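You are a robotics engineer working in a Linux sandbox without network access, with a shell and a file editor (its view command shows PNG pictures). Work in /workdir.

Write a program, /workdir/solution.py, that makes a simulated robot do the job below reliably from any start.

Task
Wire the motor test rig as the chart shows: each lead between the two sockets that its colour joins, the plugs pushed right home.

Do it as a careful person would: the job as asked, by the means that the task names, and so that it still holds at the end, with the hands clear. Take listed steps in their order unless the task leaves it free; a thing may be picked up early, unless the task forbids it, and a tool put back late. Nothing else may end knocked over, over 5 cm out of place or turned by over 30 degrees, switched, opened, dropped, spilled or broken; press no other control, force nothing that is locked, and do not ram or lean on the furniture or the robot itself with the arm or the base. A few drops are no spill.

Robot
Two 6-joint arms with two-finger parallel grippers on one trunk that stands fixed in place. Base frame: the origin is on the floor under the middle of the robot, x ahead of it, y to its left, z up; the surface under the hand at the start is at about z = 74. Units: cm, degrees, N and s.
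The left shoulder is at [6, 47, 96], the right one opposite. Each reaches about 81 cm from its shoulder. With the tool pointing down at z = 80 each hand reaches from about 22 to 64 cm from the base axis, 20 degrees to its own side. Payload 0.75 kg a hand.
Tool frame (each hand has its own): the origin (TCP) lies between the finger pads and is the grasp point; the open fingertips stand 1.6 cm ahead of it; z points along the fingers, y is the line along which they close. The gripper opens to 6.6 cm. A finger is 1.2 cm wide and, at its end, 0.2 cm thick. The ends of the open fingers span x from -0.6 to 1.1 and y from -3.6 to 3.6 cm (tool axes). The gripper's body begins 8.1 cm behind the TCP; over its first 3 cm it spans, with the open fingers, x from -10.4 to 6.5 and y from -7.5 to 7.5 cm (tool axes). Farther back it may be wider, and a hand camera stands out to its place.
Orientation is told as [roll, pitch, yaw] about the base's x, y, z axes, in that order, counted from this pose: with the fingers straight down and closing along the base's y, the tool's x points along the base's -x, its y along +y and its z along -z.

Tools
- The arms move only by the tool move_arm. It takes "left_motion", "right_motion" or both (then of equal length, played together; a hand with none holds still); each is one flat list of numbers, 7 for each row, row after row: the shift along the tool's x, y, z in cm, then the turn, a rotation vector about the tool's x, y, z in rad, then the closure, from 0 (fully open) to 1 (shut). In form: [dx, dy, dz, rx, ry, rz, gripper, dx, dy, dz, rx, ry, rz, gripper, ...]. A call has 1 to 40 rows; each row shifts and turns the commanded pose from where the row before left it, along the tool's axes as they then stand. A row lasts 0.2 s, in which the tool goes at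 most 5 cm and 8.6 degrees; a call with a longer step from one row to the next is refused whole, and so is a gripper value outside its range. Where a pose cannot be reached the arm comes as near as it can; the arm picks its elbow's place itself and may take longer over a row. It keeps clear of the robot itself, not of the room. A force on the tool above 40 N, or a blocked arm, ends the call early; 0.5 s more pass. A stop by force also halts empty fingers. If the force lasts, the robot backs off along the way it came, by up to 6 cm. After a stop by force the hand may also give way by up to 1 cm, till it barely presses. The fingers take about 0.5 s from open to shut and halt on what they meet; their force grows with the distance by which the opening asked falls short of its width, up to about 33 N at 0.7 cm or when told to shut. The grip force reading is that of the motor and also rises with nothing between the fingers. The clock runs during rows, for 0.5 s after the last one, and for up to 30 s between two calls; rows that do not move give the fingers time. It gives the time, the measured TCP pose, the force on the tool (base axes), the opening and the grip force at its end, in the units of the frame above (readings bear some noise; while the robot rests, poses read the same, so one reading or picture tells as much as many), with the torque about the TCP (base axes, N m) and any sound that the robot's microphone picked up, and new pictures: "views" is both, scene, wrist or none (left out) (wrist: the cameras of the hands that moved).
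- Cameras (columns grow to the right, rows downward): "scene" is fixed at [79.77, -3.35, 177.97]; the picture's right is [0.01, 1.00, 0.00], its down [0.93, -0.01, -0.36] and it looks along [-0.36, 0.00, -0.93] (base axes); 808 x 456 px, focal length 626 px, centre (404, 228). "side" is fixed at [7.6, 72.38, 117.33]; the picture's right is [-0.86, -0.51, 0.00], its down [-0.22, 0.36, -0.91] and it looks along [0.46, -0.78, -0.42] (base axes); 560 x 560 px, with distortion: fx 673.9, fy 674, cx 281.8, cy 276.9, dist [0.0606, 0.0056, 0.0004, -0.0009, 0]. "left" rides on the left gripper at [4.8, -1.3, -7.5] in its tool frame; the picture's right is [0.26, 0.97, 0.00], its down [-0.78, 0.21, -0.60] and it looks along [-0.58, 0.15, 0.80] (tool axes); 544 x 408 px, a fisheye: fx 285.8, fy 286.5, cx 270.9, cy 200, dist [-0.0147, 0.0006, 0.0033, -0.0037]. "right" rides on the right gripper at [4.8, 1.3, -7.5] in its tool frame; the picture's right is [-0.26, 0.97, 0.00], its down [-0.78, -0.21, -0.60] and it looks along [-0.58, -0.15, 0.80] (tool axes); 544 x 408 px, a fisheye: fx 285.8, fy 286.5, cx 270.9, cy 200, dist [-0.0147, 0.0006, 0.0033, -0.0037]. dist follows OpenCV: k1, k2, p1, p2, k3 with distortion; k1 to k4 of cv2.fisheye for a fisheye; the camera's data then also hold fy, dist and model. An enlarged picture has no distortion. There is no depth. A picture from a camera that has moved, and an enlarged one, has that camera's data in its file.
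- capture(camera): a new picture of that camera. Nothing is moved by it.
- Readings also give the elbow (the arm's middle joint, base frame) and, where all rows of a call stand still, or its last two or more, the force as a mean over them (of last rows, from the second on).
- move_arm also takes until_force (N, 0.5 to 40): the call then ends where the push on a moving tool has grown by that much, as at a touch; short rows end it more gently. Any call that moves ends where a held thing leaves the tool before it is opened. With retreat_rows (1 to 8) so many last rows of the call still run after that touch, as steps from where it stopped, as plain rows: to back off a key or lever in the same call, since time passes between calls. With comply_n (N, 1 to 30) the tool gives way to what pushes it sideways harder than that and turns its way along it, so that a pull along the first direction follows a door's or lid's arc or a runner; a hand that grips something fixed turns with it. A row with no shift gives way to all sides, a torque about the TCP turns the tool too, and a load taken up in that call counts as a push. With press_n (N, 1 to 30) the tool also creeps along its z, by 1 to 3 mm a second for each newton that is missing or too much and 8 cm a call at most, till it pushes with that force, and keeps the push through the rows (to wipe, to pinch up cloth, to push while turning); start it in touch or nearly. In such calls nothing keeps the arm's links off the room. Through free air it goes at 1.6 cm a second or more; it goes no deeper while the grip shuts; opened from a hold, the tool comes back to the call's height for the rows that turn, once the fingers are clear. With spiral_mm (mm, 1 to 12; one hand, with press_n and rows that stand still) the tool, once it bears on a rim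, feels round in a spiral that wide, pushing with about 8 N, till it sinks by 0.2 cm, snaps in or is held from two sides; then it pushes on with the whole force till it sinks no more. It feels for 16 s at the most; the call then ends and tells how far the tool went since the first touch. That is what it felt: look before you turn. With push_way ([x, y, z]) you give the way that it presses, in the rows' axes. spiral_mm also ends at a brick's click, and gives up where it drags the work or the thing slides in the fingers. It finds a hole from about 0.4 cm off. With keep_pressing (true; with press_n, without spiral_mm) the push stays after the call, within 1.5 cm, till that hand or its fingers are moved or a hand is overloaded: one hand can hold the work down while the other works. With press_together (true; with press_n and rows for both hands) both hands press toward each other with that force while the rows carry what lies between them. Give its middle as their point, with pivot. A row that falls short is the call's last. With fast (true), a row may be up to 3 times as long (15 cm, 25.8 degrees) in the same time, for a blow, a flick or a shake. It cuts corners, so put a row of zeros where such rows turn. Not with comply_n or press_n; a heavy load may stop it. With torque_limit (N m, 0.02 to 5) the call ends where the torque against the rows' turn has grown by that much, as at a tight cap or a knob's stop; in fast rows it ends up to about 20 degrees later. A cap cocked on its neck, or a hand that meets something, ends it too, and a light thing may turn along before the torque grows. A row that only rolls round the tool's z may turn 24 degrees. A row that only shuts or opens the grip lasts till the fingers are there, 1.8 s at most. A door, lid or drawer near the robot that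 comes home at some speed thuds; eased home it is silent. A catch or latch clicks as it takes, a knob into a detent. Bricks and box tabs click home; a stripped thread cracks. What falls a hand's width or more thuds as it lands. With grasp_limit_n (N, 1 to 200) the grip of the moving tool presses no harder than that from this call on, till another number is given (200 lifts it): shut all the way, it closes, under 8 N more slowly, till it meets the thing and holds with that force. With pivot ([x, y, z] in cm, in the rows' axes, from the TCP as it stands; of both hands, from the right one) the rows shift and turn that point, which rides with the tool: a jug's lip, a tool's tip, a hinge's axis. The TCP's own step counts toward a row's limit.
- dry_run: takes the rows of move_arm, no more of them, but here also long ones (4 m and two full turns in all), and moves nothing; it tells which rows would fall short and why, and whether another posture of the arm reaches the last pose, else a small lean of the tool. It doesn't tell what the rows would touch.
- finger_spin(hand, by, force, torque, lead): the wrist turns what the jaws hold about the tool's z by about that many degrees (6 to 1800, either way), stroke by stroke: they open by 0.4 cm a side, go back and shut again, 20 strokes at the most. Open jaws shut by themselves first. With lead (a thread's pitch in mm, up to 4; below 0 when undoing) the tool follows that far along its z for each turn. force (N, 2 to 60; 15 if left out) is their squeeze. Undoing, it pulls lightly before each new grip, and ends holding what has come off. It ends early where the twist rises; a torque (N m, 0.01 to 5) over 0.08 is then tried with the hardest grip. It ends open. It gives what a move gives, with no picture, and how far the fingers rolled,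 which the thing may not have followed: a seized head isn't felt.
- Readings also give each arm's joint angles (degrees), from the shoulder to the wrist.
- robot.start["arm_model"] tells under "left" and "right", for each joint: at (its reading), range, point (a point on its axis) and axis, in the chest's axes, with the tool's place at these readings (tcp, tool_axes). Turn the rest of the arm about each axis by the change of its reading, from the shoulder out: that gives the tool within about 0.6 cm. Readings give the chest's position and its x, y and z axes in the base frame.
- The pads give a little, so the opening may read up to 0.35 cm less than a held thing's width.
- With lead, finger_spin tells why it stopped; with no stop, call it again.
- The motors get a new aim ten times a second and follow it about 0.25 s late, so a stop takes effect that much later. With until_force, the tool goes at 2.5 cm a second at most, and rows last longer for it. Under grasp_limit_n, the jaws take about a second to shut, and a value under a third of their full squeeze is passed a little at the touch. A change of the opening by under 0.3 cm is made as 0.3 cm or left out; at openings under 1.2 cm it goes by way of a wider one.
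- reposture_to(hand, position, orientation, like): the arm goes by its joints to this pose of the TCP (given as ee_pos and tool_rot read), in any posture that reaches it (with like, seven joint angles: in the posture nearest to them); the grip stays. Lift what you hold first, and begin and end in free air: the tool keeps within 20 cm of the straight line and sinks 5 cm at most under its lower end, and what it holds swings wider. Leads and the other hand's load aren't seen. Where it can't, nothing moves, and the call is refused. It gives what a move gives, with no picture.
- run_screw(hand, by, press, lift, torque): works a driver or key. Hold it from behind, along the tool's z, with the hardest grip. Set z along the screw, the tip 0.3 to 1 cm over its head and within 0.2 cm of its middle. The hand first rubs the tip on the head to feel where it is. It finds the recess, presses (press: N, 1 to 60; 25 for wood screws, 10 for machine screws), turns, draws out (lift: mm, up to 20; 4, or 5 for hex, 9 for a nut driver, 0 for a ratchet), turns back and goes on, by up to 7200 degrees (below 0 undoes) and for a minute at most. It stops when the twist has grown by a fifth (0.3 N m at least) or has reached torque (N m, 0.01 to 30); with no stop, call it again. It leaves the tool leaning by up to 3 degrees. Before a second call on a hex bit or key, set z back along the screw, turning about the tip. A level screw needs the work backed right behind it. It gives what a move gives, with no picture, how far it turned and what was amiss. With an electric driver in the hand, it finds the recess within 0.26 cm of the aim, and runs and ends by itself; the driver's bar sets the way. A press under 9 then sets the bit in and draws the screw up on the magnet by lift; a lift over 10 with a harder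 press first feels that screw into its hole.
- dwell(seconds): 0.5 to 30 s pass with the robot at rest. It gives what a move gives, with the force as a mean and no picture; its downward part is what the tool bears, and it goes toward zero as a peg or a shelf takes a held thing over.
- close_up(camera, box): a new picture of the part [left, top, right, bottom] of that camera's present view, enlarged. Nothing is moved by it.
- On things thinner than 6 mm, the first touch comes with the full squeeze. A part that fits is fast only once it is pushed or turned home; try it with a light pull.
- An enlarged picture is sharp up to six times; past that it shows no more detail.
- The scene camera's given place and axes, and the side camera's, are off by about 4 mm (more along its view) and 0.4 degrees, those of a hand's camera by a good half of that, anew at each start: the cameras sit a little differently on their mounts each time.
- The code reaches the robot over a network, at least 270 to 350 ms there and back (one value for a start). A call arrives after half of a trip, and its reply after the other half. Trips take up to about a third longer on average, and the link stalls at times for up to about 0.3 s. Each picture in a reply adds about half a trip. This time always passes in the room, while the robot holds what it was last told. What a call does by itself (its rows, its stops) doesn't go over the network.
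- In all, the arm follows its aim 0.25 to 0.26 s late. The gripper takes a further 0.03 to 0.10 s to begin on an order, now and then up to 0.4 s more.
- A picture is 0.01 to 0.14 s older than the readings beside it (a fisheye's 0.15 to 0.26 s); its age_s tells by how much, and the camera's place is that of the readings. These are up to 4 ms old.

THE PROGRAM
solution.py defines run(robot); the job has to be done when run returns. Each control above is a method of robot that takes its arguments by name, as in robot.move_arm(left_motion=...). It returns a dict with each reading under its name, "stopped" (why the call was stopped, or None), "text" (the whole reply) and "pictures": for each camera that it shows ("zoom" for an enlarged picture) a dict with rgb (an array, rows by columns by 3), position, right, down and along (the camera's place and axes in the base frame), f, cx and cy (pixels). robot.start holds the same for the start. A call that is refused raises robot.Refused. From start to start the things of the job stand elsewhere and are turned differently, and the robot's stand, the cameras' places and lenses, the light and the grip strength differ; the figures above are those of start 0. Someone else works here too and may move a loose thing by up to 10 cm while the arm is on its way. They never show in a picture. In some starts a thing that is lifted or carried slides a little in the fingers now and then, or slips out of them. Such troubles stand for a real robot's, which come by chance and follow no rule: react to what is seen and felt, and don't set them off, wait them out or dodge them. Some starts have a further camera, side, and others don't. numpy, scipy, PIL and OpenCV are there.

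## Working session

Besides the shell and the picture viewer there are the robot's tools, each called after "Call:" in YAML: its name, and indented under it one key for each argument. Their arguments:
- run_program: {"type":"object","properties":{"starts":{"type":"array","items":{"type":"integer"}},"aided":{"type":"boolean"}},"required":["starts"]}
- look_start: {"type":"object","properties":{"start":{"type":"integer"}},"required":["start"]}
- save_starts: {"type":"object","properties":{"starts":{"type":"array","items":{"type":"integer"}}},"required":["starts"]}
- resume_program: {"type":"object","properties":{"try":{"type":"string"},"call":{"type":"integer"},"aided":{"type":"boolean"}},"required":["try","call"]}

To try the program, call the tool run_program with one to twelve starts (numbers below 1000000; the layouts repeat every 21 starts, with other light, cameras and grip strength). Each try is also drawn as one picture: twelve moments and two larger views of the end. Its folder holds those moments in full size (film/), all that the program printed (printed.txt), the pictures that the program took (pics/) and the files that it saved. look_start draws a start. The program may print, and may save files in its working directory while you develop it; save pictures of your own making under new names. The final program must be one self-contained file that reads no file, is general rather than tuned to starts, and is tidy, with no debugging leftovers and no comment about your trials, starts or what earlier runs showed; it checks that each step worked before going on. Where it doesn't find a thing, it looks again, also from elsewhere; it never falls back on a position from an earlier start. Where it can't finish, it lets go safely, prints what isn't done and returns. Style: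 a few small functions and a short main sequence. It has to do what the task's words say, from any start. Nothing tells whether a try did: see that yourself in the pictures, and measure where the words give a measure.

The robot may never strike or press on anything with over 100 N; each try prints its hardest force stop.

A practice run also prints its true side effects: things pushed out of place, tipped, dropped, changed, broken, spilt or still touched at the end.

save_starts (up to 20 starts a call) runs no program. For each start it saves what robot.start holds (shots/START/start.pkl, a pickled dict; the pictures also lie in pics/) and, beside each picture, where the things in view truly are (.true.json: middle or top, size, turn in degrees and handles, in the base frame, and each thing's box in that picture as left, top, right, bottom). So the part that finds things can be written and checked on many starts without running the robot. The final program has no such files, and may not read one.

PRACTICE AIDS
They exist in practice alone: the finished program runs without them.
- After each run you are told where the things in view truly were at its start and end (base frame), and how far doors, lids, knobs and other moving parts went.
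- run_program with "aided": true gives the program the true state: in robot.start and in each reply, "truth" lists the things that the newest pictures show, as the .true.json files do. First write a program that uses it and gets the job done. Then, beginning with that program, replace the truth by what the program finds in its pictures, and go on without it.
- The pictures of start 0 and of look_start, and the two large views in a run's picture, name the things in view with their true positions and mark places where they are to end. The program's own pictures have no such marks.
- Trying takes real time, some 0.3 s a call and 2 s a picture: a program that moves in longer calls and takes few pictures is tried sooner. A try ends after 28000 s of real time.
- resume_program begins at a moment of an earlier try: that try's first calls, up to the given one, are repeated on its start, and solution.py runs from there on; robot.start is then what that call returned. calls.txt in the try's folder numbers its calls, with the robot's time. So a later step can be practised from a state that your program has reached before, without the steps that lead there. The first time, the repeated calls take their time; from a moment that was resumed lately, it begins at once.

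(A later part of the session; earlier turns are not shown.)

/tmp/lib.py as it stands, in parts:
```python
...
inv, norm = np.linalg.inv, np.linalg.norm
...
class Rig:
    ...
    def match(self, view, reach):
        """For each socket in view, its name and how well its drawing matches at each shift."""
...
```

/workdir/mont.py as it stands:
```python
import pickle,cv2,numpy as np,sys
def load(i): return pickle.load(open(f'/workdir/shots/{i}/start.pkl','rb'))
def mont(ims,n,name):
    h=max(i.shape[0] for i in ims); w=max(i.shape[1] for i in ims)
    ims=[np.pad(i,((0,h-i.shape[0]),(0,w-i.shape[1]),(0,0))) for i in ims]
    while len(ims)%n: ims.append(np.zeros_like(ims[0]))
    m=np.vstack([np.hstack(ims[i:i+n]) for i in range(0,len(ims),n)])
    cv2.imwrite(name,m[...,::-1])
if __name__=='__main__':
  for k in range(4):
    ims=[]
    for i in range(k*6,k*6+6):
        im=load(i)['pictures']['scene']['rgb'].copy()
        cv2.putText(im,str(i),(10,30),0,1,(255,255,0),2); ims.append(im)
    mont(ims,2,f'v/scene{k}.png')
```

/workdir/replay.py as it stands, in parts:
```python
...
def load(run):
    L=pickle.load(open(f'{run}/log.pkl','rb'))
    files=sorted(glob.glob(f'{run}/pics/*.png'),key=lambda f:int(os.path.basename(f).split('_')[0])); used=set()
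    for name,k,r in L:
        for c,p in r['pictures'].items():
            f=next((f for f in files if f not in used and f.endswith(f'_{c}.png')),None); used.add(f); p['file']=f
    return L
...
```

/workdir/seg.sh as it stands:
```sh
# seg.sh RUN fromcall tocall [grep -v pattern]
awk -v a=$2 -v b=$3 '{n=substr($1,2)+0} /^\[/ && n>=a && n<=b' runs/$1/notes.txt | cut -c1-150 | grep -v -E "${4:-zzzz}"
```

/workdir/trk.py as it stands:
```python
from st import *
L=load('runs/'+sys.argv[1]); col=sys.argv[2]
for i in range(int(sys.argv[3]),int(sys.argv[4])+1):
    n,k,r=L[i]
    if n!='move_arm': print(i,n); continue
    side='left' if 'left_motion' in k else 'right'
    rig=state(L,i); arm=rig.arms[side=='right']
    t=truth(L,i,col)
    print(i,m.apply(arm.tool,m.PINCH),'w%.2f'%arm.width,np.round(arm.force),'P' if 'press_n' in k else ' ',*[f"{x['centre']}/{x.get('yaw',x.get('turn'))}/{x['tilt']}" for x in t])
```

Call:
run_program:
  starts: [64,86,89,90,91,92,94,95,96,98,99,100]
  aided: true

```text
start 64: the program ran to its end; ended at 1523 s after 831 calls; force stops 0; side effects: none; picture: runs/037_start64/film.png
truly, at the start (base frame, cm): red lead middle [61.2, 43.5, 74.2]; red plug middle [51.3, 38.3, 74.6], turned -51.0 degrees; red plug middle [53.9, 35.0, 74.6], turned -51.0 degrees; yellow lead middle [46.6, 29.7, 74.2]; yellow plug middle [35.7, 27.3, 74.6], turned -67.0 degrees; yellow plug middle [37.3, 23.4, 74.6], turned -67.0 degrees; green lead middle [54.7, 14.5, 74.2]; green plug middle [44.5, 19.1, 74.6], turned -104.0 degrees; green plug middle [43.5, 15.1, 74.6], turned -104.0 degrees; blue lead middle [40.0, -17.9, 74.2]; blue plug middle [33.8, -12.0, 74.6], turned -63.0 degrees; blue plug middle [35.7, -15.7,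 74.6], turned -63.0 degrees; black lead middle [44.6, -39.8, 74.2]; black plug middle [36.5, -32.1, 74.6], turned -123.0 degrees; black plug middle [34.3, -35.6, 74.6], turned -123.0 degrees
truly, at the end (base frame, cm): red lead middle [50.9, 6.0, 81.8]; red plug middle [44.6, 5.0, 79.2], turned 93.0 degrees; red plug middle [54.0, 6.8, 79.2], turned -169.0 degrees; yellow lead middle [47.4, -3.6, 80.5]; yellow plug middle [54.0, -10.0, 79.3], turned -155.0 degrees; yellow plug middle [44.6, 0.6, 79.3], turned -179.0 degrees; green lead middle [50.6, 0.1, 82.2]; green plug middle [44.6, -7.6, 79.2], turned -157.0 degrees; green plug middle [54.0, -2.4, 79.3], turned -114.0 degrees; blue lead middle [49.9, -14.0, 82.0]; blue plug middle [44.6, -11.6, 79.3], turned -98.0 degrees; blue plug middle [54.0, -14.2, 79.3], turned -75.0 degrees; black lead middle [53.8, -8.9, 81.8]; black plug middle [54.0, -17.8, 79.3], turned -19.0 degrees; black plug middle [54.0, 2.8, 79.3], turned 69.0 degrees
All five leads are plugged in as the chart shows.

start 86: the program ran to its end; ended at 1542 s after 846 calls; force stops 0; side effects: none; picture: runs/037_start86/film.png
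truly, at the start (base frame, cm): red lead middle [53.3, 24.9, 74.4]; red plug middle [45.0, 32.6, 74.6], turned -122.0 degrees; red plug middle [42.9, 29.1, 74.6], turned -119.0 degrees; yellow lead middle [54.8, 18.0, 74.4]; yellow plug middle [44.1, 20.9, 74.6], turned -93.0 degrees; yellow plug middle [43.5, 16.8, 74.6], turned -94.0 degrees; green lead middle [60.2, 11.4, 74.2]; green plug middle [49.2, 13.7, 74.6], turned -91.0 degrees; green plug middle [49.1, 9.5, 74.6], turned -92.0 degrees; blue lead middle [62.4, -31.4, 74.2]; blue plug middle [53.1, -31.2, 74.6], turned -54.0 degrees; blue plug middle [55.6, -34.6, 74.6], turned -54.0 degrees; black lead middle [49.4, -36.0, 74.2]; black plug middle [41.6, -28.0, 74.6], turned -125.0 degrees; black plug middle [39.2, -31.4, 74.6], turned -125.0 degrees
truly, at the end (base frame, cm): red lead middle [48.3, -2.0, 84.1]; red plug middle [44.6, 0.0, 79.3], turned 0.0 degrees; red plug middle [54.0, 1.8, 79.3], turned -169.0 degrees; yellow lead middle [53.2, -7.4, 81.4]; yellow plug middle [54.0, -15.0, 79.3], turned -144.0 degrees; yellow plug middle [44.6, -4.4, 79.3], turned -178.0 degrees; green lead middle [51.7, -5.7, 82.7]; green plug middle [44.6, -12.6, 79.3], turned 140.0 degrees; green plug middle [54.0, -7.4, 79.3], turned -107.0 degrees; blue lead middle [51.0, -22.3, 81.7]; blue plug middle [54.0, -19.2, 79.3], turned -31.0 degrees; blue plug middle [44.6, -16.6, 79.3], turned -110.0 degrees; black lead middle [53.6, -14.1, 80.9]; black plug middle [54.0, -22.8, 79.3], turned -33.0 degrees; black plug middle [54.0, -2.2, 79.3], turned 35.0 degrees
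All five leads are plugged in as the chart shows.

start 89: the program ran to its end; ended at 1405 s after 789 calls; force stops 0; side effects: none; picture: runs/037_start89/film.png
truly, at the start (base frame, cm): red lead middle [48.1, 29.7, 74.2]; red plug middle [38.2, 35.0, 74.6], turned -107.0 degrees; red plug middle [36.9, 31.0, 74.6], turned -107.0 degrees; yellow lead middle [48.2, 15.2, 74.3]; yellow plug middle [37.6, 18.0, 74.6], turned -101.0 degrees; yellow plug middle [36.8, 13.8, 74.6], turned -101.0 degrees; green lead middle [55.6, 21.5, 74.2]; green plug middle [44.5, 19.8, 74.6], turned -71.0 degrees; green plug middle [45.9, 15.9, 74.6], turned -71.0 degrees; blue lead middle [48.6, -28.8, 74.2]; blue plug middle [38.1, -24.9, 74.6], turned -100.0 degrees; blue plug middle [37.4, -29.1, 74.6], turned -100.0 degrees; black lead middle [56.7, -38.4, 74.2]; black plug middle [46.6, -33.6, 74.6], turned -104.0 degrees; black plug middle [45.5, -37.7, 74.6], turned -104.0 degrees
truly, at the end (base frame, cm): red lead middle [50.9, 5.5, 81.9]; red plug middle [44.6, 5.0, 79.3], turned 118.0 degrees; red plug middle [54.0, 6.8, 79.3], turned -169.0 degrees; yellow lead middle [47.6, -2.5, 81.1]; yellow plug middle [54.0, -10.0, 79.3], turned -108.0 degrees; yellow plug middle [44.6, 0.6, 79.3], turned -176.0 degrees; green lead middle [47.9, -0.4, 84.5]; green plug middle [44.6, -7.6, 79.3], turned -165.0 degrees; green plug middle [54.0, -2.4, 79.3], turned -159.0 degrees; blue lead middle [52.4, -16.4, 80.5]; blue plug middle [54.0, -14.2, 79.3], turned -31.0 degrees; blue plug middle [44.6, -11.6, 79.3], turned -11.0 degrees; black lead middle [57.5, -7.1, 84.3]; black plug middle [54.0, -17.8, 79.3], turned -30.0 degrees; black plug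 middle [54.0, 2.8, 79.3], turned 69.0 degrees
All five leads are plugged in as the chart shows.

start 90: the program ran to its end; ended at 2439 s after 1303 calls; force stops 1, the hardest at 40 N; side effects: none; picture: runs/037_start90/film.png
truly, at the start (base frame, cm): red lead middle [47.1, 15.8, 74.2]; red plug middle [37.6, 21.9, 74.6], turned -112.0 degrees; red plug middle [36.1, 18.0, 74.6], turned -112.0 degrees; yellow lead middle [67.5, 27.7, 74.3]; yellow plug middle [58.9, 28.9, 74.6], turned -114.0 degrees; yellow plug middle [57.2, 25.1, 74.6], turned -114.0 degrees; green lead middle [61.4, 19.0, 74.2]; green plug middle [50.2, 18.8, 74.6], turned -78.0 degrees; green plug middle [51.0, 14.7, 74.6], turned -78.0 degrees; blue lead middle [40.6, -19.7, 74.2]; blue plug middle [32.5, -13.6, 74.6], turned -68.0 degrees; blue plug middle [34.1, -17.5, 74.6], turned -68.0 degrees; black lead middle [55.8, -36.7, 74.2]; black plug middle [44.7, -34.8, 74.6], turned -89.0 degrees; black plug middle [44.8, -39.0, 74.6], turned -89.0 degrees
truly, at the end (base frame, cm): red lead middle [50.7, 6.3, 81.6]; red plug middle [44.6, 5.0, 79.2], turned 90.0 degrees; red plug middle [54.0, 6.8, 79.2], turned -166.0 degrees; yellow lead middle [51.1, -1.4, 81.0]; yellow plug middle [54.0, -10.0, 79.3], turned 27.0 degrees; yellow plug middle [44.6, 0.6, 79.3], turned -99.0 degrees; green lead middle [50.6, -8.8, 81.7]; green plug middle [54.0, -2.4, 79.3], turned 44.0 degrees; green plug middle [44.6, -7.6, 79.3], turned -113.0 degrees; blue lead middle [50.6, -16.9, 80.4]; blue plug middle [44.6, -11.6, 79.3], turned 124.0 degrees; blue plug middle [54.0, -14.2, 79.3], turned -90.0 degrees; black lead middle [57.5, -7.0, 83.8]; black plug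 middle [54.0, -17.8, 79.3], turned -30.0 degrees; black plug middle [54.0, 2.8, 79.3], turned 69.0 degrees
All five leads are plugged in as the chart shows.

start 91: the program ran to its end; ended at 1862 s after 1028 calls; force stops 1, the hardest at 40 N; side effects: none; picture: runs/037_start91/film.png
truly, at the start (base frame, cm): red lead middle [52.5, 36.7, 74.2]; red plug middle [41.3, 38.2, 74.6], turned -87.0 degrees; red plug middle [41.5, 34.0, 74.6], turned -87.0 degrees; yellow lead middle [66.4, 24.1, 74.2]; yellow plug middle [55.2, 24.9, 74.6], turned -83.0 degrees; yellow plug middle [55.7, 20.7, 74.6], turned -83.0 degrees; green lead middle [58.2, 17.6, 74.2]; green plug middle [47.1, 19.8, 74.6], turned -85.0 degrees; green plug middle [47.4, 15.6, 74.6], turned -85.0 degrees; blue lead middle [51.3, -27.4, 74.2]; blue plug middle [40.9, -23.2, 74.6], turned -101.0 degrees; blue plug middle [40.1, -27.4, 74.6], turned -101.0 degrees; black lead middle [50.3, -36.2, 74.2]; black plug middle [39.4, -33.4, 74.6], turned -94.0 degrees; black plug middle [39.1, -37.6, 74.6], turned -94.0 degrees
truly, at the end (base frame, cm): red lead middle [47.0, 6.7, 84.3]; red plug middle [44.6, 5.0, 79.3], turned 93.0 degrees; red plug middle [54.0, 6.8, 79.3], turned -166.0 degrees; yellow lead middle [48.3, -2.1, 81.1]; yellow plug middle [54.0, -10.0, 79.3], turned -151.0 degrees; yellow plug middle [44.6, 0.6, 79.3], turned 136.0 degrees; green lead middle [48.7, 0.0, 83.6]; green plug middle [54.0, -2.4, 79.2], turned 151.0 degrees; green plug middle [44.6, -7.6, 79.3], turned 69.0 degrees; blue lead middle [52.1, -16.6, 80.6]; blue plug middle [54.0, -14.2, 79.3], turned -90.0 degrees; blue plug middle [44.6, -11.6, 79.3], turned 44.0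 degrees; black lead middle [53.2, -9.5, 81.3]; black plug middle [54.0, -17.8, 79.3], turned -31.0 degrees; black plug middle [54.0, 2.8, 79.3], turned 67.0 degrees
All five leads are plugged in as the chart shows.

start 92: the program ran to its end; ended at 1522 s after 818 calls; force stops 0; side effects: none; picture: runs/037_start92/film.png
truly, at the start (base frame, cm): red lead middle [47.2, 37.2, 74.2]; red plug middle [36.7, 33.3, 74.6], turned -59.0 degrees; red plug middle [38.8, 29.7, 74.6], turned -59.0 degrees; yellow lead middle [63.0, 27.8, 74.2]; yellow plug middle [52.5, 31.7, 74.6], turned -100.0 degrees; yellow plug middle [51.8, 27.5, 74.6], turned -100.0 degrees; green lead middle [60.5, 21.7, 74.2]; green plug middle [49.6, 24.2, 74.6], turned -92.0 degrees; green plug middle [49.4, 20.0, 74.6], turned -92.0 degrees; blue lead middle [49.8, -23.4, 74.2]; blue plug middle [39.1, -20.0, 74.6], turned -97.0 degrees; blue plug middle [38.6, -24.2, 74.6], turned -97.0 degrees; black lead middle [63.8, -39.7, 74.2]; black plug middle [55.2, -32.6, 74.6], turned -119.0 degrees; black plug middle [53.2, -36.3, 74.6], turned -119.0 degrees
truly, at the end (base frame, cm): red lead middle [50.7, 10.3, 81.9]; red plug middle [44.6, 10.0, 79.3], turned 94.0 degrees; red plug middle [54.0, 11.8, 79.2], turned -166.0 degrees; yellow lead middle [46.2, -4.2, 80.4]; yellow plug middle [54.0, -5.0, 79.3], turned -167.0 degrees; yellow plug middle [44.6, 5.6, 79.3], turned -179.0 degrees; green lead middle [46.9, -2.9, 82.3]; green plug middle [44.6, -2.6, 79.3], turned 114.0 degrees; green plug middle [54.0, 2.6, 79.3], turned -113.0 degrees; blue lead middle [52.3, -11.6, 80.4]; blue plug middle [54.0, -9.2, 79.3], turned -77.0 degrees; blue plug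 middle [44.6, -6.6, 79.3], turned 2.0 degrees; black lead middle [51.1, -4.2, 81.6]; black plug middle [54.0, -12.8, 79.3], turned -30.0 degrees; black plug middle [54.0, 7.8, 79.3], turned 176.0 degrees
All five leads are plugged in as the chart shows.

start 94: the program ran to its end; ended at 1765 s after 1008 calls; force stops 3, the hardest at 40 N; side effects: none; picture: runs/037_start94/film.png
truly, at the start (base frame, cm): red lead middle [50.1, 39.5, 74.2]; red plug middle [41.4, 46.6, 74.6], turned -119.0 degrees; red plug middle [39.4, 42.9, 74.6], turned -119.0 degrees; yellow lead middle [45.0, 26.2, 74.2]; yellow plug middle [36.8, 23.3, 74.6], turned -94.0 degrees; yellow plug middle [36.5, 19.1, 74.6], turned -94.0 degrees; green lead middle [60.4, 26.4, 74.2]; green plug middle [50.4, 28.6, 74.6], turned -87.0 degrees; green plug middle [50.6, 24.4, 74.6], turned -87.0 degrees; blue lead middle [58.7, -22.1, 74.2]; blue plug middle [48.9, -16.7, 74.6], turned -108.0 degrees; blue plug middle [47.6, -20.7, 74.6], turned -108.0 degrees; black lead middle [63.6, -35.3, 74.2]; black plug middle [54.3, -29.1, 74.6], turned -113.0 degrees; black plug middle [52.6, -32.9, 74.6], turned -113.0 degrees
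truly, at the end (base frame, cm): red lead middle [48.1, 19.2, 81.2]; red plug middle [44.6, 15.0, 79.3], turned -50.0 degrees; red plug middle [54.0, 16.8, 79.3], turned -178.0 degrees; yellow lead middle [44.3, 6.9, 84.9]; yellow plug middle [44.6, 10.6, 79.3], turned -79.0 degrees; yellow plug middle [54.0, 0.0, 79.6], turned -149.0 degrees; green lead middle [49.2, -0.4, 85.8]; green plug middle [44.6, 2.4, 79.2], turned 80.0 degrees; green plug middle [54.0, 7.6, 79.3], turned -103.0 degrees; blue lead middle [51.5, -6.5, 80.6]; blue plug middle [54.0, -4.2, 79.3], turned -78.0 degrees; blue plug middle [44.6, -1.6, 79.3], turned 90.0 degrees; black lead middle [50.9, 0.9, 82.7]; black plug middle [54.0, -7.8, 79.3], turned -13.0 degrees; black plug middle [54.0, 12.8, 79.3], turned -171.0 degrees
All five leads are plugged in as the chart shows.

start 95: the program ran to its end; ended at 1762 s after 995 calls; force stops 0; side effects: none; picture: runs/037_start95/film.png
truly, at the start (base frame, cm): red lead middle [65.7, 32.2, 74.2]; red plug middle [56.4, 38.6, 74.6], turned -114.0 degrees; red plug middle [54.7, 34.7, 74.6], turned -114.0 degrees; yellow lead middle [62.4, 18.4, 74.2]; yellow plug middle [54.0, 26.0, 74.6], turned -121.0 degrees; yellow plug middle [51.8, 22.4, 74.6], turned -121.0 degrees; green lead middle [46.0, 11.9, 74.9]; green plug middle [35.3, 15.0, 74.6], turned -92.0 degrees; green plug middle [35.2, 10.8, 74.6], turned -92.0 degrees; blue lead middle [63.7, -27.5, 74.2]; blue plug middle [54.7, -25.0, 74.6], turned -94.0 degrees; blue plug middle [54.4, -29.2, 74.6], turned -94.0 degrees; black lead middle [53.8, -32.5, 74.2]; black plug middle [42.5, -33.0, 74.6], turned -53.0 degrees; black plug middle [45.0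, -36.3, 74.6], turned -53.0 degrees
truly, at the end (base frame, cm): red lead middle [51.0, 5.9, 81.9]; red plug middle [44.6, 5.0, 79.3], turned 89.0 degrees; red plug middle [54.0, 6.8, 79.3], turned -167.0 degrees; yellow lead middle [51.9, -2.5, 80.9]; yellow plug middle [54.0, -10.0, 79.3], turned -86.0 degrees; yellow plug middle [44.6, 0.6, 79.3], turned -99.0 degrees; green lead middle [48.0, -0.4, 82.6]; green plug middle [54.0, -2.4, 79.3], turned -70.0 degrees; green plug middle [44.6, -7.6, 79.3], turned 25.0 degrees; blue lead middle [53.6, -15.7, 82.8]; blue plug middle [54.0, -14.2, 79.3], turned -91.0 degrees; blue plug middle [44.6, -11.6, 79.3], turned -55.0 degrees; black lead middle [53.0, -8.3, 83.8]; black plug middle [54.0, -17.8, 79.3], turned -22.0 degrees; black plug middle [54.0, 2.8, 79.3], turned -76.0 degrees
All five leads are plugged in as the chart shows.

start 96: the program ran to its end; ended at 1593 s after 852 calls; force stops 0; side effects: none; picture: runs/037_start96/film.png
truly, at the start (base frame, cm): red lead middle [43.5, 34.0, 74.2]; red plug middle [32.9, 30.2, 74.6], turned -60.0 degrees; red plug middle [35.0, 26.6, 74.6], turned -60.0 degrees; yellow lead middle [46.8, 16.3, 74.2]; yellow plug middle [36.4, 19.4, 74.6], turned -104.0 degrees; yellow plug middle [35.3, 15.4, 74.6], turned -104.0 degrees; green lead middle [56.6, 12.0, 74.2]; green plug middle [45.5, 13.2, 74.6], turned -85.0 degrees; green plug middle [45.8, 9.0, 74.6], turned -85.0 degrees; blue lead middle [44.9, -27.6, 74.2]; blue plug middle [34.5, -22.9, 74.6], turned -88.0 degrees; blue plug middle [34.7, -27.1, 74.6], turned -88.0 degrees; black lead middle [53.5, -48.7, 74.2]; black plug middle [44.9, -41.5, 74.6], turned -119.0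 degrees; black plug middle [42.8, -45.1, 74.6], turned -119.0 degrees
truly, at the end (base frame, cm): red lead middle [49.4, 3.2, 88.6]; red plug middle [44.6, 0.0, 79.3], turned 172.0 degrees; red plug middle [54.0, 1.8, 79.3], turned -158.0 degrees; yellow lead middle [53.3, -7.2, 81.3]; yellow plug middle [54.0, -15.0, 79.3], turned -144.0 degrees; yellow plug middle [44.6, -4.4, 79.3], turned -110.0 degrees; green lead middle [52.0, -8.2, 84.5]; green plug middle [44.6, -12.6, 79.3], turned 94.0 degrees; green plug middle [54.0, -7.4, 79.3], turned -121.0 degrees; blue lead middle [51.7, -22.2, 81.5]; blue plug middle [44.6, -16.6, 79.3], turned 117.0 degrees; blue plug middle [54.0, -19.2, 79.3], turned -31.0 degrees; black lead middle [57.5, -12.0, 83.7]; black plug middle [54.0, -22.8, 79.3], turned -30.0 degrees; black plug middle [54.0, -2.2, 79.3], turned 79.0 degrees
All five leads are plugged in as the chart shows.

start 98: the program ran to its end; ended at 1434 s after 782 calls; force stops 0; side effects: none; picture: runs/037_start98/film.png
truly, at the start (base frame, cm): red lead middle [46.4, 30.9, 74.2]; red plug middle [35.3, 33.0, 74.6], turned -90.0 degrees; red plug middle [35.3, 28.8, 74.6], turned -90.0 degrees; yellow lead middle [66.6, 24.4, 74.2]; yellow plug middle [55.3, 24.7, 74.6], turned -81.0 degrees; yellow plug middle [56.0, 20.5, 74.6], turned -81.0 degrees; green lead middle [41.2, 6.8, 75.9]; green plug middle [34.0, 6.7, 74.6], turned -112.0 degrees; green plug middle [32.5, 2.8, 74.6], turned -112.0 degrees; blue lead middle [47.0, -31.0, 74.2]; blue plug middle [37.4, -25.3, 74.6], turned -110.0 degrees; blue plug middle [35.9, -29.2, 74.6], turned -110.0 degrees; black lead middle [66.5, -36.1, 74.2]; black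 plug middle [55.4, -37.0, 74.6], turned -74.0 degrees; black plug middle [56.5, -41.1, 74.6], turned -74.0 degrees
truly, at the end (base frame, cm): red lead middle [52.6, 7.1, 80.7]; red plug middle [44.6, 5.0, 79.2], turned 92.0 degrees; red plug middle [54.0, 6.8, 79.3], turned -167.0 degrees; yellow lead middle [53.1, -2.3, 81.6]; yellow plug middle [54.0, -10.0, 79.3], turned -85.0 degrees; yellow plug middle [44.6, 0.6, 79.3], turned -99.0 degrees; green lead middle [48.9, -0.1, 83.9]; green plug middle [54.0, -2.4, 79.3], turned -113.0 degrees; green plug middle [44.6, -7.6, 79.3], turned -77.0 degrees; blue lead middle [52.4, -16.6, 80.5]; blue plug middle [54.0, -14.2, 79.3], turned -80.0 degrees; blue plug middle [44.6, -11.6, 79.3], turned -10.0 degrees; black lead middle [57.5, -6.9, 83.5]; black plug middle [54.0, -17.8, 79.3], turned -31.0 degrees; black plug middle [54.0, 2.8, 79.3], turned 68.0 degrees
All five leads are plugged in as the chart shows.

start 99: the program ran to its end; ended at 1436 s after 800 calls; force stops 0; side effects: none; picture: runs/037_start99/film.png
truly, at the start (base frame, cm): red lead middle [51.6, 27.0, 74.2]; red plug middle [42.2, 33.1, 74.6], turned -112.0 degrees; red plug middle [40.6, 29.2, 74.6], turned -112.0 degrees; yellow lead middle [48.0, 9.6, 74.2]; yellow plug middle [38.5, 15.6, 74.6], turned -112.0 degrees; yellow plug middle [36.9, 11.7, 74.6], turned -112.0 degrees; green lead middle [45.2, 7.6, 74.5]; green plug middle [35.4, 6.3, 74.6], turned -93.0 degrees; green plug middle [35.2, 2.1, 74.6], turned -93.0 degrees; blue lead middle [47.0, -27.0, 75.0]; blue plug middle [36.1, -28.0, 74.6], turned -69.0 degrees; blue plug middle [37.7, -31.9, 74.6], turned -69.0 degrees; black lead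 middle [58.1, -33.9, 74.2]; black plug middle [47.0, -32.0, 74.6], turned -89.0 degrees; black plug middle [47.1, -36.2, 74.6], turned -89.0 degrees
truly, at the end (base frame, cm): red lead middle [50.1, -1.2, 89.0]; red plug middle [44.6, 0.0, 79.3], turned 168.0 degrees; red plug middle [54.0, 1.8, 79.3], turned -169.0 degrees; yellow lead middle [48.4, -6.5, 81.4]; yellow plug middle [54.0, -15.0, 79.3], turned -18.0 degrees; yellow plug middle [44.6, -4.4, 79.3], turned -172.0 degrees; green lead middle [46.5, -10.2, 80.3]; green plug middle [54.0, -7.4, 79.3], turned -71.0 degrees; green plug middle [44.6, -12.6, 79.3], turned -158.0 degrees; blue lead middle [52.9, -21.6, 81.2]; blue plug middle [54.0, -19.2, 79.3], turned -32.0 degrees; blue plug middle [44.6, -16.6, 79.3], turned -65.0 degrees; black lead middle [57.0, -12.2, 85.0]; black plug middle [54.0, -22.8, 79.3], turned -31.0 degrees; black plug middle [54.0, -2.2, 79.2], turned 79.0 degrees
All five leads are plugged in as the chart shows.

start 100: the program ran to its end; ended at 1499 s after 804 calls; force stops 0; side effects: none; picture: runs/037_start100/film.png
truly, at the start (base frame, cm): red lead middle [46.7, 17.1, 74.2]; red plug middle [36.0, 20.5, 74.6], turned -97.0 degrees; red plug middle [35.5, 16.3, 74.6], turned -97.0 degrees; yellow lead middle [58.2, 15.9, 74.3]; yellow plug middle [48.6, 21.5, 74.6], turned -110.0 degrees; yellow plug middle [47.0, 17.7, 74.6], turned -107.0 degrees; green lead middle [44.1, 5.3, 76.7]; green plug middle [34.9, 1.2, 74.6], turned -61.0 degrees; green plug middle [37.0, -2.4, 74.6], turned -61.0 degrees; blue lead middle [41.9, -25.8, 74.2]; blue plug middle [35.1, -17.7, 74.6], turned -87.0 degrees; blue plug middle [35.3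, -21.9, 74.6], turned -87.0 degrees; black lead middle [65.1, -38.6, 74.2]; black plug middle [54.0, -36.5, 74.6], turned -87.0 degrees; black plug middle [54.2, -40.7, 74.6], turned -87.0 degrees
truly, at the end (base frame, cm): red lead middle [51.0, 0.7, 81.9]; red plug middle [44.6, 0.0, 79.2], turned 47.0 degrees; red plug middle [54.0, 1.8, 79.3], turned -156.0 degrees; yellow lead middle [52.2, -7.2, 81.1]; yellow plug middle [54.0, -15.0, 79.3], turned -63.0 degrees; yellow plug middle [44.6, -4.4, 79.3], turned -108.0 degrees; green lead middle [48.6, -5.6, 83.6]; green plug middle [44.6, -12.6, 79.3], turned -129.0 degrees; green plug middle [54.0, -7.4, 79.3], turned -34.0 degrees; blue lead middle [51.4, -19.0, 81.7]; blue plug middle [44.6, -16.6, 79.3], turned 69.0 degrees; blue plug middle [54.0, -19.2, 79.3], turned -89.0 degrees; black lead middle [57.3, -11.8, 83.0]; black plug middle [54.0, -22.8, 79.3], turned -30.0 degrees; black plug middle [54.0, -2.2, 79.3], turned 89.0 degrees
All five leads are plugged in as the chart shows.
```

```bash
cd /workdir; python3 sm.py $(ls runs | grep '^037_') | grep -v "^ *[0-9]* ok  [A-Z +-]* c[0-9.]*\( i[0-9]*[LR][ldt]\)*[.?]v[-!T]*R[-!]*(79.[23])$" | cut -c1-260; cat > t_lift.py <<'EOF'
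from st import *
import re,glob
for run in sorted(glob.glob('runs/'+sys.argv[1])):
    L=pickle.load(open(run+'/log.pkl','rb'))
    for l in open(run+'/notes.txt'):
        mm=re.match(r'\[(\d+)\] DONE (.*) T\[(.*?)\]',l)
        if not mm: continue
        p=np.array(eval(mm[3])); prev=None; out=[]
        for i in range(int(mm[1]),len(L)):
            t=[t for t in L[i][2].get('truth',[]) if t['name'].endswith('plug') and np.linalg.norm(t['centre'][:2]-p[:2])<.7 and t['centre'][2]>79]
            if t:
                k=(max(t[0]['centre'][2],79.3),t[0]['tilt'] if t[0]['tilt']>3 else 0)
                if k!=prev: out.append(f"{i}:{k[0]}/{k[1]}"); prev=k
        if len(out)>1: print(run[5:],mm[2],*out[:14],'...',out[-1])
EOF
python3 t_lift.py '03[3567]_*'
```

```text
037_start100
   504 ok  SUPPLY -     c0.2B c0.4 i442Rt?v--R----(79.2)
   594 ok  METER COM    c0.2B c1.2 i530Rt.v--R-!--(79.3)
037_start64
   397 ok  MOTOR -      c1.0B c0 i353Rd.v-!R----(79.2)
   679 ok  SPEED LOW    c0.6B c0.6B c0.82B i621Lt.v--R----(79.2)
037_start86
   396 ok  SPEED WIPER  c0 i290Rt<316 the plug lies askew in> c0 i335Rt.v--R-!--(79.3)
   629 ok  METER COM    c1.2 i537Ll i559Rt.v--R---!-#-(79.3)
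037_start89
   262 ok  MOTOR +      c0 i216Rd.v--R---#-(79.3)
037_start90
   158 ok  SWITCH OUT   c0 i42Ll#<59 the held thing left th> c0 i73Ll i95Lt.v-!R----(79.3)
   433 ok  MOTOR +     # c0 i267Rt.v--R---(79.5)R---!--(79.5)R------(79.5)R--- PULL <360 the plug stops short o> c0 i380Rds.v--R-!--(79.3)
   543 ok  SPEED WIPER  c0 i446Rl i470Rt.v--R-!--(79.2)R------(79.2)
   1092 ok  METER COM    c1.52 i696Ll i722Rt.v--R----(79.5)R--!--(79.5)R------(79.5)R-- PULL <826 the plug stops short o> c0.2 i846Ll i871Rts.v--R----(79.5)R-----!--(79.5)R------(79.4)R--- PULL <975 the plug stops short o> c0.0 i996Ll i1026Rts.v--R--!--(79.3)
037_start91
   754 ok  SPEED LOW    c0 i494Ll<510 nogrip> c0 i i i i i i555Ll<571 nogrip> c0 i i i i i i i i<627 noplug> c0 i i i i i i i674Ll<689 nogrip> c0 i703Lt.v-!R----(79.3)
   839 ok  SUPPLY +     c0.0#B c0.0B c0 i792Ld.v-!R----(79.3)
037_start92
   679 ok  SPEED LOW    c1.08B c1.0 i618Lt.v--R-!--(79.3)
037_start94
   498 ok  SUPPLY -     c0.2B c2.24 i416Rl i439Lt.v--R----(79.3)
   705 ok  SUPPLY +     c0 i<611 nohand> c0 i<622 nohand> c0 i<633 nohand> c0 i<644 nohand> c2.16 i655Ld.v-!R----(79.3)
   1001 ok  SPEED LOW    c0 i<783 nohand> c0 i<794 nohand> c0 i<805 nohand> c0 i<816 nohand> c0 i<827 nohand> c0 i<838 nohand> c0 i i i i i i i885Ll#<901 the force on the tool >#### c0 i932Lk i945Lt.v-!R----(79.2)
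037_start95
   643 ok  SUPPLY -     c2.97 i417Rt.v--R----(79.8)R------(79.5)R----!--(79.5)R-- PULL <517 the plug stops short o> c0.0B c0.0B c0.0B i574Rts?v-!R----(79.3)
037_start96
   436 ok  MOTOR -      c0.0B c0.4B c1.0B i383Rd.v--R-!--(79.3)
   711 ok  SPEED LOW    c0 i624Lt.v--R----(79.7)R--!--(79.3)
037_start98
   182 ok  METER A      c0 i114Ll i139Rd.v--R---#-(79.3)
   327 ok  SPEED WIPER  c0 i259Rt.v--R-!--(79.2)R----(79.3)
   396 ok  MOTOR -      c0 i340Rt.v-!R---#-(79.3)
037_start99
   195 ok  METER A      c0 i103Ll i128Rd.v--R----(79.7)R--!--(79.3)
   423 ok  MOTOR -      c0.0B c2.24 i370Rt.v-!R----(79.3)
035_start59 SWITCH OUT 93:79.3/0 597:79.3/4 599:79.3/8 600:79.4/7 601:79.4/5 603:79.4/6 ... 603:79.4/6
035_start59 METER A 186:79.3/0 597:79.5/8 598:79.5/7 599:79.5/9 600:79.5/7 601:79.5/6 602:79.6/5 603:79.6/6 ... 603:79.6/6
036_start78 MOTOR - 416:79.3/0 442:79.3/4 446:79.3/0 ... 446:79.3/0
036_start79 METER A 198:79.3/0 576:79.3/5 578:79.3/4 579:79.3/9 580:79.3/8 581:79.3/7 582:79.4/0 ... 582:79.4/0
037_start94 METER A 171:79.3/0 899:79.3/10 900:79.4/0 904:79.4/7 905:79.3/14 907:79.3/15 908:79.3/16 909:79.3/18 910:79.3/17 911:79.4/16 912:79.4/12 913:79.4/8 914:79.5/4 915:79.5/0 ... 922:79.6/0
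```

```bash
cd /workdir && python3 sm.py 037_start94 | cut -c1-200; sh seg.sh 037_start94 600 660 'settle|bear' | cut -c1-160 | head -24; echo ...;  sh seg.sh 037_start94 770 946 'settle|bear' | cut -c1-160 | awk 'NR<6 || NR>24'; python3 trk.py 037_start94 green 896 922 | cut -c1-170
```

```text
037_start94
   100 ok  SWITCH OUT   c0 i42Lt.v--R-!--(79.3)
   171 ok  METER A      c0 i113Lt.v--R----(79.3)
   242 ok  MOTOR +      c0 i184Rt.v--R-!--(79.2)
   312 ok  SPEED WIPER  c0 i255Rt.v-!R----(79.3)
   389 ok  MOTOR -      c0 i325Rt.v--R-!--(79.3)
   498 ok  SUPPLY -     c0.2B c2.24 i416Rl i439Lt.v--R----(79.3)
   598 ok  METER COM    c1.0 i511Ll i531Rt.v--R--!--(79.3)
   705 ok  SUPPLY +     c0 i<611 nohand> c0 i<622 nohand> c0 i<633 nohand> c0 i<644 nohand> c2.16 i655Ld.v-!R----(79.3)
   770 ok  SWITCH IN    c0 i718Ld.v--R-!--(79.2)
   1001 ok  SPEED LOW    c0 i<783 nohand> c0 i<794 nohand> c0 i<805 nohand> c0 i<816 nohand> c0 i<827 nohand> c0 i<838 nohand> c0 i i i i i i i885Ll#<901 the force on the tool >#### c0 i932Lk i945Lt.v
[605] cord SPEED LOW 0 0
[605] plugs green 0.65[67.   7.9 74.6] 0.49[57.5 12.9 78.7] 0.40[58.4  2.1 78.7]
[611] inspect 0.61 [0.45 0.44 0.57] [69.33  5.61 77.5 ] [134.36  21.99] T[54.0, 7.6, 79.3]/1
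[611]   crossed [69.08  5.94 77.88] 138.1 24.54
[611] SETBACK no hand can get at the plug
[616] cord SPEED LOW 0 0
[616] plugs green 0.68[67.   8.  74.6] 0.50[57.6 12.9 78.7] 0.40[58.5  2.1 78.7]
[622] inspect 0.62 [0.5  0.47 0.55] [69.29  5.62 77.5 ] [134.95  22.97] T[54.0, 7.6, 79.3]/1
[622]   crossed [69.18  5.83 77.76] 133.88 25.15
[622] SETBACK no hand can get at the plug
[627] cord SPEED LOW 0 0
[627] plugs green 0.65[67.1  7.9 74.6] 0.49[57.5 12.9 78.7] 0.43[58.4  2.1 78.7]
[633] inspect 0.61 [0.52 0.59 0.78] [69.18  5.56 77.49] [139.59  33.82] T[54.0, 7.6, 79.3]/1
[633]   crossed [68.57  6.15 78.04] 137.58 22.06
[633] SETBACK no hand can get at the plug
[638] cord SPEED LOW 0 0
[638] plugs green 0.66[67.   7.9 74.6] 0.49[57.6 12.9 78.7] 0.41[58.5  2.  78.7]
[644] inspect 0.62 [0.55 0.52 0.51] [69.23  5.68 77.5 ] [134.83  23.73] T[54.0, 7.6, 79.3]/1
[644]   crossed [68.87  6.   77.95] 135.77 23.74
[644] SETBACK no hand can get at the plug
[649] cord SUPPLY + 2.16 [-1.21 -1.97  1.01]
[649] plugs red 1.24[39.9 42.4 74.6] 1.23[41.9 46.  74.6] 0.48[45.  44.3 74.6]
[655] inspect 1.15 [0.62 0.73 0.8 ] [39.95 42.53 74.12] [-28.82   2.5 ] T[39.4, 42.9, 74.6]/90
[655]   crossed [39.94 42.54 73.97] -28.12 10.0
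...
[770] gap SWITCH_IN red 0.63 0.36 [44.38 14.86 78.15] [ 0.02  0.25 -0.07] [-0.34  0.06  0.  ] -0.13 T[44.6, 15.0, 79.2]/0
[770] DONE SWITCH IN T[44.6, 15.0, 79.2]/0
[777] cord SPEED LOW 0 0
[777] plugs green 0.64[67.   8.  74.6] 0.48[57.5 12.9 78.7] 0.40[58.5  2.  78.7]
[783] inspect 0.63 [0.4  0.49 0.55] [69.33  5.62 77.5 ] [134.45  21.13] T[54.0, 7.6, 79.3]/1
[827] inspect 0.62 [0.44 0.39 0.54] [69.3   5.59 77.5 ] [135.51  21.06] T[54.0, 7.6, 79.3]/1
[827]   crossed [69.23  5.78 77.7 ] 137.12 16.23
[827] SETBACK no hand can get at the plug
[832] cord SPEED LOW 0 0
[832] plugs green 0.65[67.1  7.9 74.6] 0.49[57.5 12.9 78.7] 0.41[58.4  2.1 78.7]
[838] inspect 0.61 [0.49 0.45 0.55] [69.33  5.63 77.5 ] [134.55  24.91] T[54.0, 7.6, 79.3]/1
[838]   crossed [69.08  5.96 77.85] 138.85 23.4
[838] SETBACK no hand can get at the plug
[843] cord SPEED LOW 0 0
[843] plugs green 0.68[67.   7.9 74.6] 0.49[57.5 12.9 78.7] 0.42[58.5  2.  78.7]
[849] inspect 0.6 [0.58 0.52 0.52] [69.16  5.68 77.5 ] [134.6   25.46] T[54.0, 7.6, 79.3]/1
[855] inspect 0.41 [0.38 0.37 0.44] [56.68 13.22 81.36] [-36.18  33.41] T[54.0, 12.8, 79.3]/0
[861] inspect 0.28 [0.42 0.52 0.44] [57.96  1.94 77.94] [125.44  14.36] T[54.0, 0.0, 79.3]/0
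[867] inspect 0.23 [0.27 0.27 0.29] [58.59 12.21 75.58] [180.   -10.98] T[54.0, 12.8, 79.3]/0
[873] inspect 0.18 [0.14 0.42 0.3 ] [64.47  9.41 77.5 ] [150.62  65.5 ] T[54.0, 7.6, 79.3]/1
[879] inspect 0.32 [0.24 0.4  0.35] [59.63 11.37 81.65] [-66.39  75.  ] T[54.0, 12.8, 79.3]/0
[885] inspect 0.8 [0.72 0.62 0.68] [51.63 16.34 77.36] [-67.32  29.41] T[51.6, 16.8, 77.1]/47
[885]   crossed [51.63 16.19 77.22] -69.85 42.84
[885] MOVE SPEED LOW left (51.2,17.3,76.1)@-70 [-33.   0. -50.] 0.34 (45.8,27.0,74.5)@-120 lay out
[889] near 0.79 0.48 [51.52 17.25 76.04] [-0.15  0.26 -0.04] [-1.38  0.12 -6.15]
[898] grip 0.27 [-0.43 -0.38 -0.09] T[51.6, 16.8, 76.8]/54
[899] STOP stopped in row 14 (left hand): the force on the tool passed its limit at 40 N (the reading
[901] SETBACK stopped in row 14 (left hand): the force on the tool passed its limit at 40 N (the readings are from after the stop); the commanded pose
[916] STOP stopped in row 8 (left hand): the force on the tool passed its limit at 40 N (the readings
[918] STOP the arm fell short
[919] STOP stopped in row 7 (left hand): the force on the tool passed its limit at 40 N (the readings
[921] STOP the arm fell short
[926] cord SPEED LOW 0 0
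[926] plugs green 1.05[40.6 13.4 74.6] 0.54[40.6  1.8 74.6] 0.53[40.6  6.9 74.6]
[932] inspect 1.13 [0.74 0.77 0.74] [40.63 13.23 74.54] [-65.74   4.44] T[40.6, 13.9, 74.6]/86
[932]   crossed [40.62 13.21 74.61] -65.84 4.45
[932] MOVE SPEED LOW left (40.0,14.7,74.6)@-66 [-33.   0. -95.] 0.1 (37.7,13.6,74.6)@-66 rake
[938] raked [-1.81 -1.16  0.46] T[38.3, 12.6, 74.6]/90
[945] inspect 1.03 [0.78 0.69 0.68] [36.78 11.33 74.38] [-52.87  -0.  ] T[36.6, 11.9, 74.6]/90
[945]   crossed [36.81 11.31 74.07] -52.75 6.06
[945] MOVE SPEED LOW left (35.8,12.6,74.5)@-53 [  -0.    0. -110.] 0.57 (36.4,18.2,74.5)@-105 turn
896 [52.73 14.24 78.92] w2.20 [-8.  6.  8.] P [51.6, 16.8, 77.1]/-138.0/47 [54.0, 7.6, 79.3]/-103.0/1
897 [52.26 13.73 78.75] w0.27 [-6.  3.  3.]   [51.6, 16.7, 76.9]/-130.0/53 [54.0, 7.6, 79.3]/-103.0/1
898 [52.22 13.86 78.64] w0.27 [ 0. -2.  3.]   [51.6, 16.8, 76.8]/-134.0/54 [54.0, 7.6, 79.3]/-103.0/1
899 [42.67 17.82 88.19] w0.23 [ 6. -8. -5.]   [44.9, 20.5, 87.8]/139.0/76 [54.0, 7.6, 79.3]/-103.0/1
900 [52.66 15.34 79.71] w0.23 [ 0. -1.  3.]   [51.7, 17.7, 77.4]/-164.0/39 [54.0, 7.6, 79.3]/-103.0/0
901 [50.1  14.58 85.07] w0.23 [ 6. -5. -3.]   [49.3, 17.1, 82.8]/-157.0/42 [54.0, 7.6, 79.3]/-103.0/0
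902 [49.97 14.37 85.11] w0.23 [-0. -0. -2.]   [49.2, 16.8, 82.8]/-157.0/42 [54.0, 7.6, 79.3]/-103.0/0
903 [48.3  13.61 89.08] w0.23 [ 2. -1. -5.]   [47.5, 16.1, 86.8]/-157.0/42 [54.0, 7.6, 79.3]/-103.0/0
904 [37.73 13.2  79.68] w0.23 [ 5. -5.  3.]   [37.0, 16.6, 79.4]/-165.0/80 [54.0, 7.6, 79.3]/-103.0/0
905 [37.52 13.69 76.45] w0.19 [10. -6.  9.]   [36.8, 17.1, 76.5]/-167.0/87 [54.0, 7.6, 79.3]/-103.0/0
906 [37.26 13.71 76.06] w0.19 [ 19. -18.  10.]   [36.5, 17.1, 76.2]/-167.0/89 [54.0, 7.6, 79.3]/-103.0/0
907 [37.17 13.85 75.9 ] w0.23 [ 23. -24.  10.]   [36.4, 17.2, 76.0]/-167.0/89 [54.0, 7.6, 79.3]/-103.0/0
908 [37.08 13.98 75.79] w0.23 [ 24. -25.  11.]   [36.3, 17.3, 75.9]/-167.0/89 [54.0, 7.6, 79.3]/-103.0/0
909 [36.76 14.21 76.43] w0.19 [ 20. -19.   7.] P [36.1, 17.6, 76.8]/-175.0/94 [54.0, 7.6, 79.3]/-103.0/0
910 [37.   13.67 76.58] w0.15 [ 8. -4.  4.]   [36.3, 17.0, 76.9]/-174.0/93 [54.0, 7.6, 79.3]/-103.0/0
911 [37.14 13.46 76.65] w0.15 [ 8. -6.  1.]   [36.4, 16.8, 77.0]/-174.0/93 [54.0, 7.6, 79.3]/-103.0/0
912 [37.37 13.24 76.62] w0.19 [ 6. -6.  1.]   [36.7, 16.6, 77.0]/-174.0/93 [54.0, 7.6, 79.3]/-103.0/0
913 [37.72 12.8  76.71] w0.19 [ 4. -3.  1.]   [37.1, 16.2, 77.0]/-174.0/93 [54.0, 7.6, 79.3]/-103.0/0
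914 [37.58 12.69 76.63] w2.51 [ 2. -1. -0.]   [40.9, 14.2, 74.8]/4.0/76 [54.0, 7.6, 79.3]/-103.0/0
915 [36.25  9.47 80.55] w2.47 [-5. 11.  1.]   [40.5, 13.8, 74.6]/18.0/90 [54.0, 7.6, 79.3]/-103.0/0
916 [37.94 11.73 91.49] w6.57 [-1.  3. -6.]   [40.6, 13.9, 74.6]/23.0/90 [54.0, 7.6, 79.3]/-103.0/0
917 [36.62  9.38 81.76] w6.57 [ 0. -1.  3.]   [40.6, 13.9, 74.6]/23.0/89 [54.0, 7.6, 79.3]/-103.0/0
918 [35.23  6.05 85.4 ] w6.57 [-4. 11.  1.]   [40.6, 13.9, 74.6]/23.0/89 [54.0, 7.6, 79.3]/-103.0/0
919 [38.43  9.73 92.35] w6.57 [-2.  4. -4.]   [40.6, 13.9, 74.6]/24.0/86 [54.0, 7.6, 79.3]/-103.0/0
920 [35.12  5.9  86.44] w6.57 [-4.  6.  2.]   [40.6, 13.9, 74.6]/25.0/86 [54.0, 7.6, 79.3]/-103.0/0
921 [35.13  5.81 86.35] w6.57 [-4.  9.  1.]   [40.6, 13.9, 74.7]/25.0/86 [54.0, 7.6, 79.3]/-103.0/0
922 [ 34.13  25.89 115.51] w6.57 [ 4. -5.  4.]   [40.6, 13.9, 74.6]/24.0/86 [54.0, 7.6, 79.3]/-103.0/0
```

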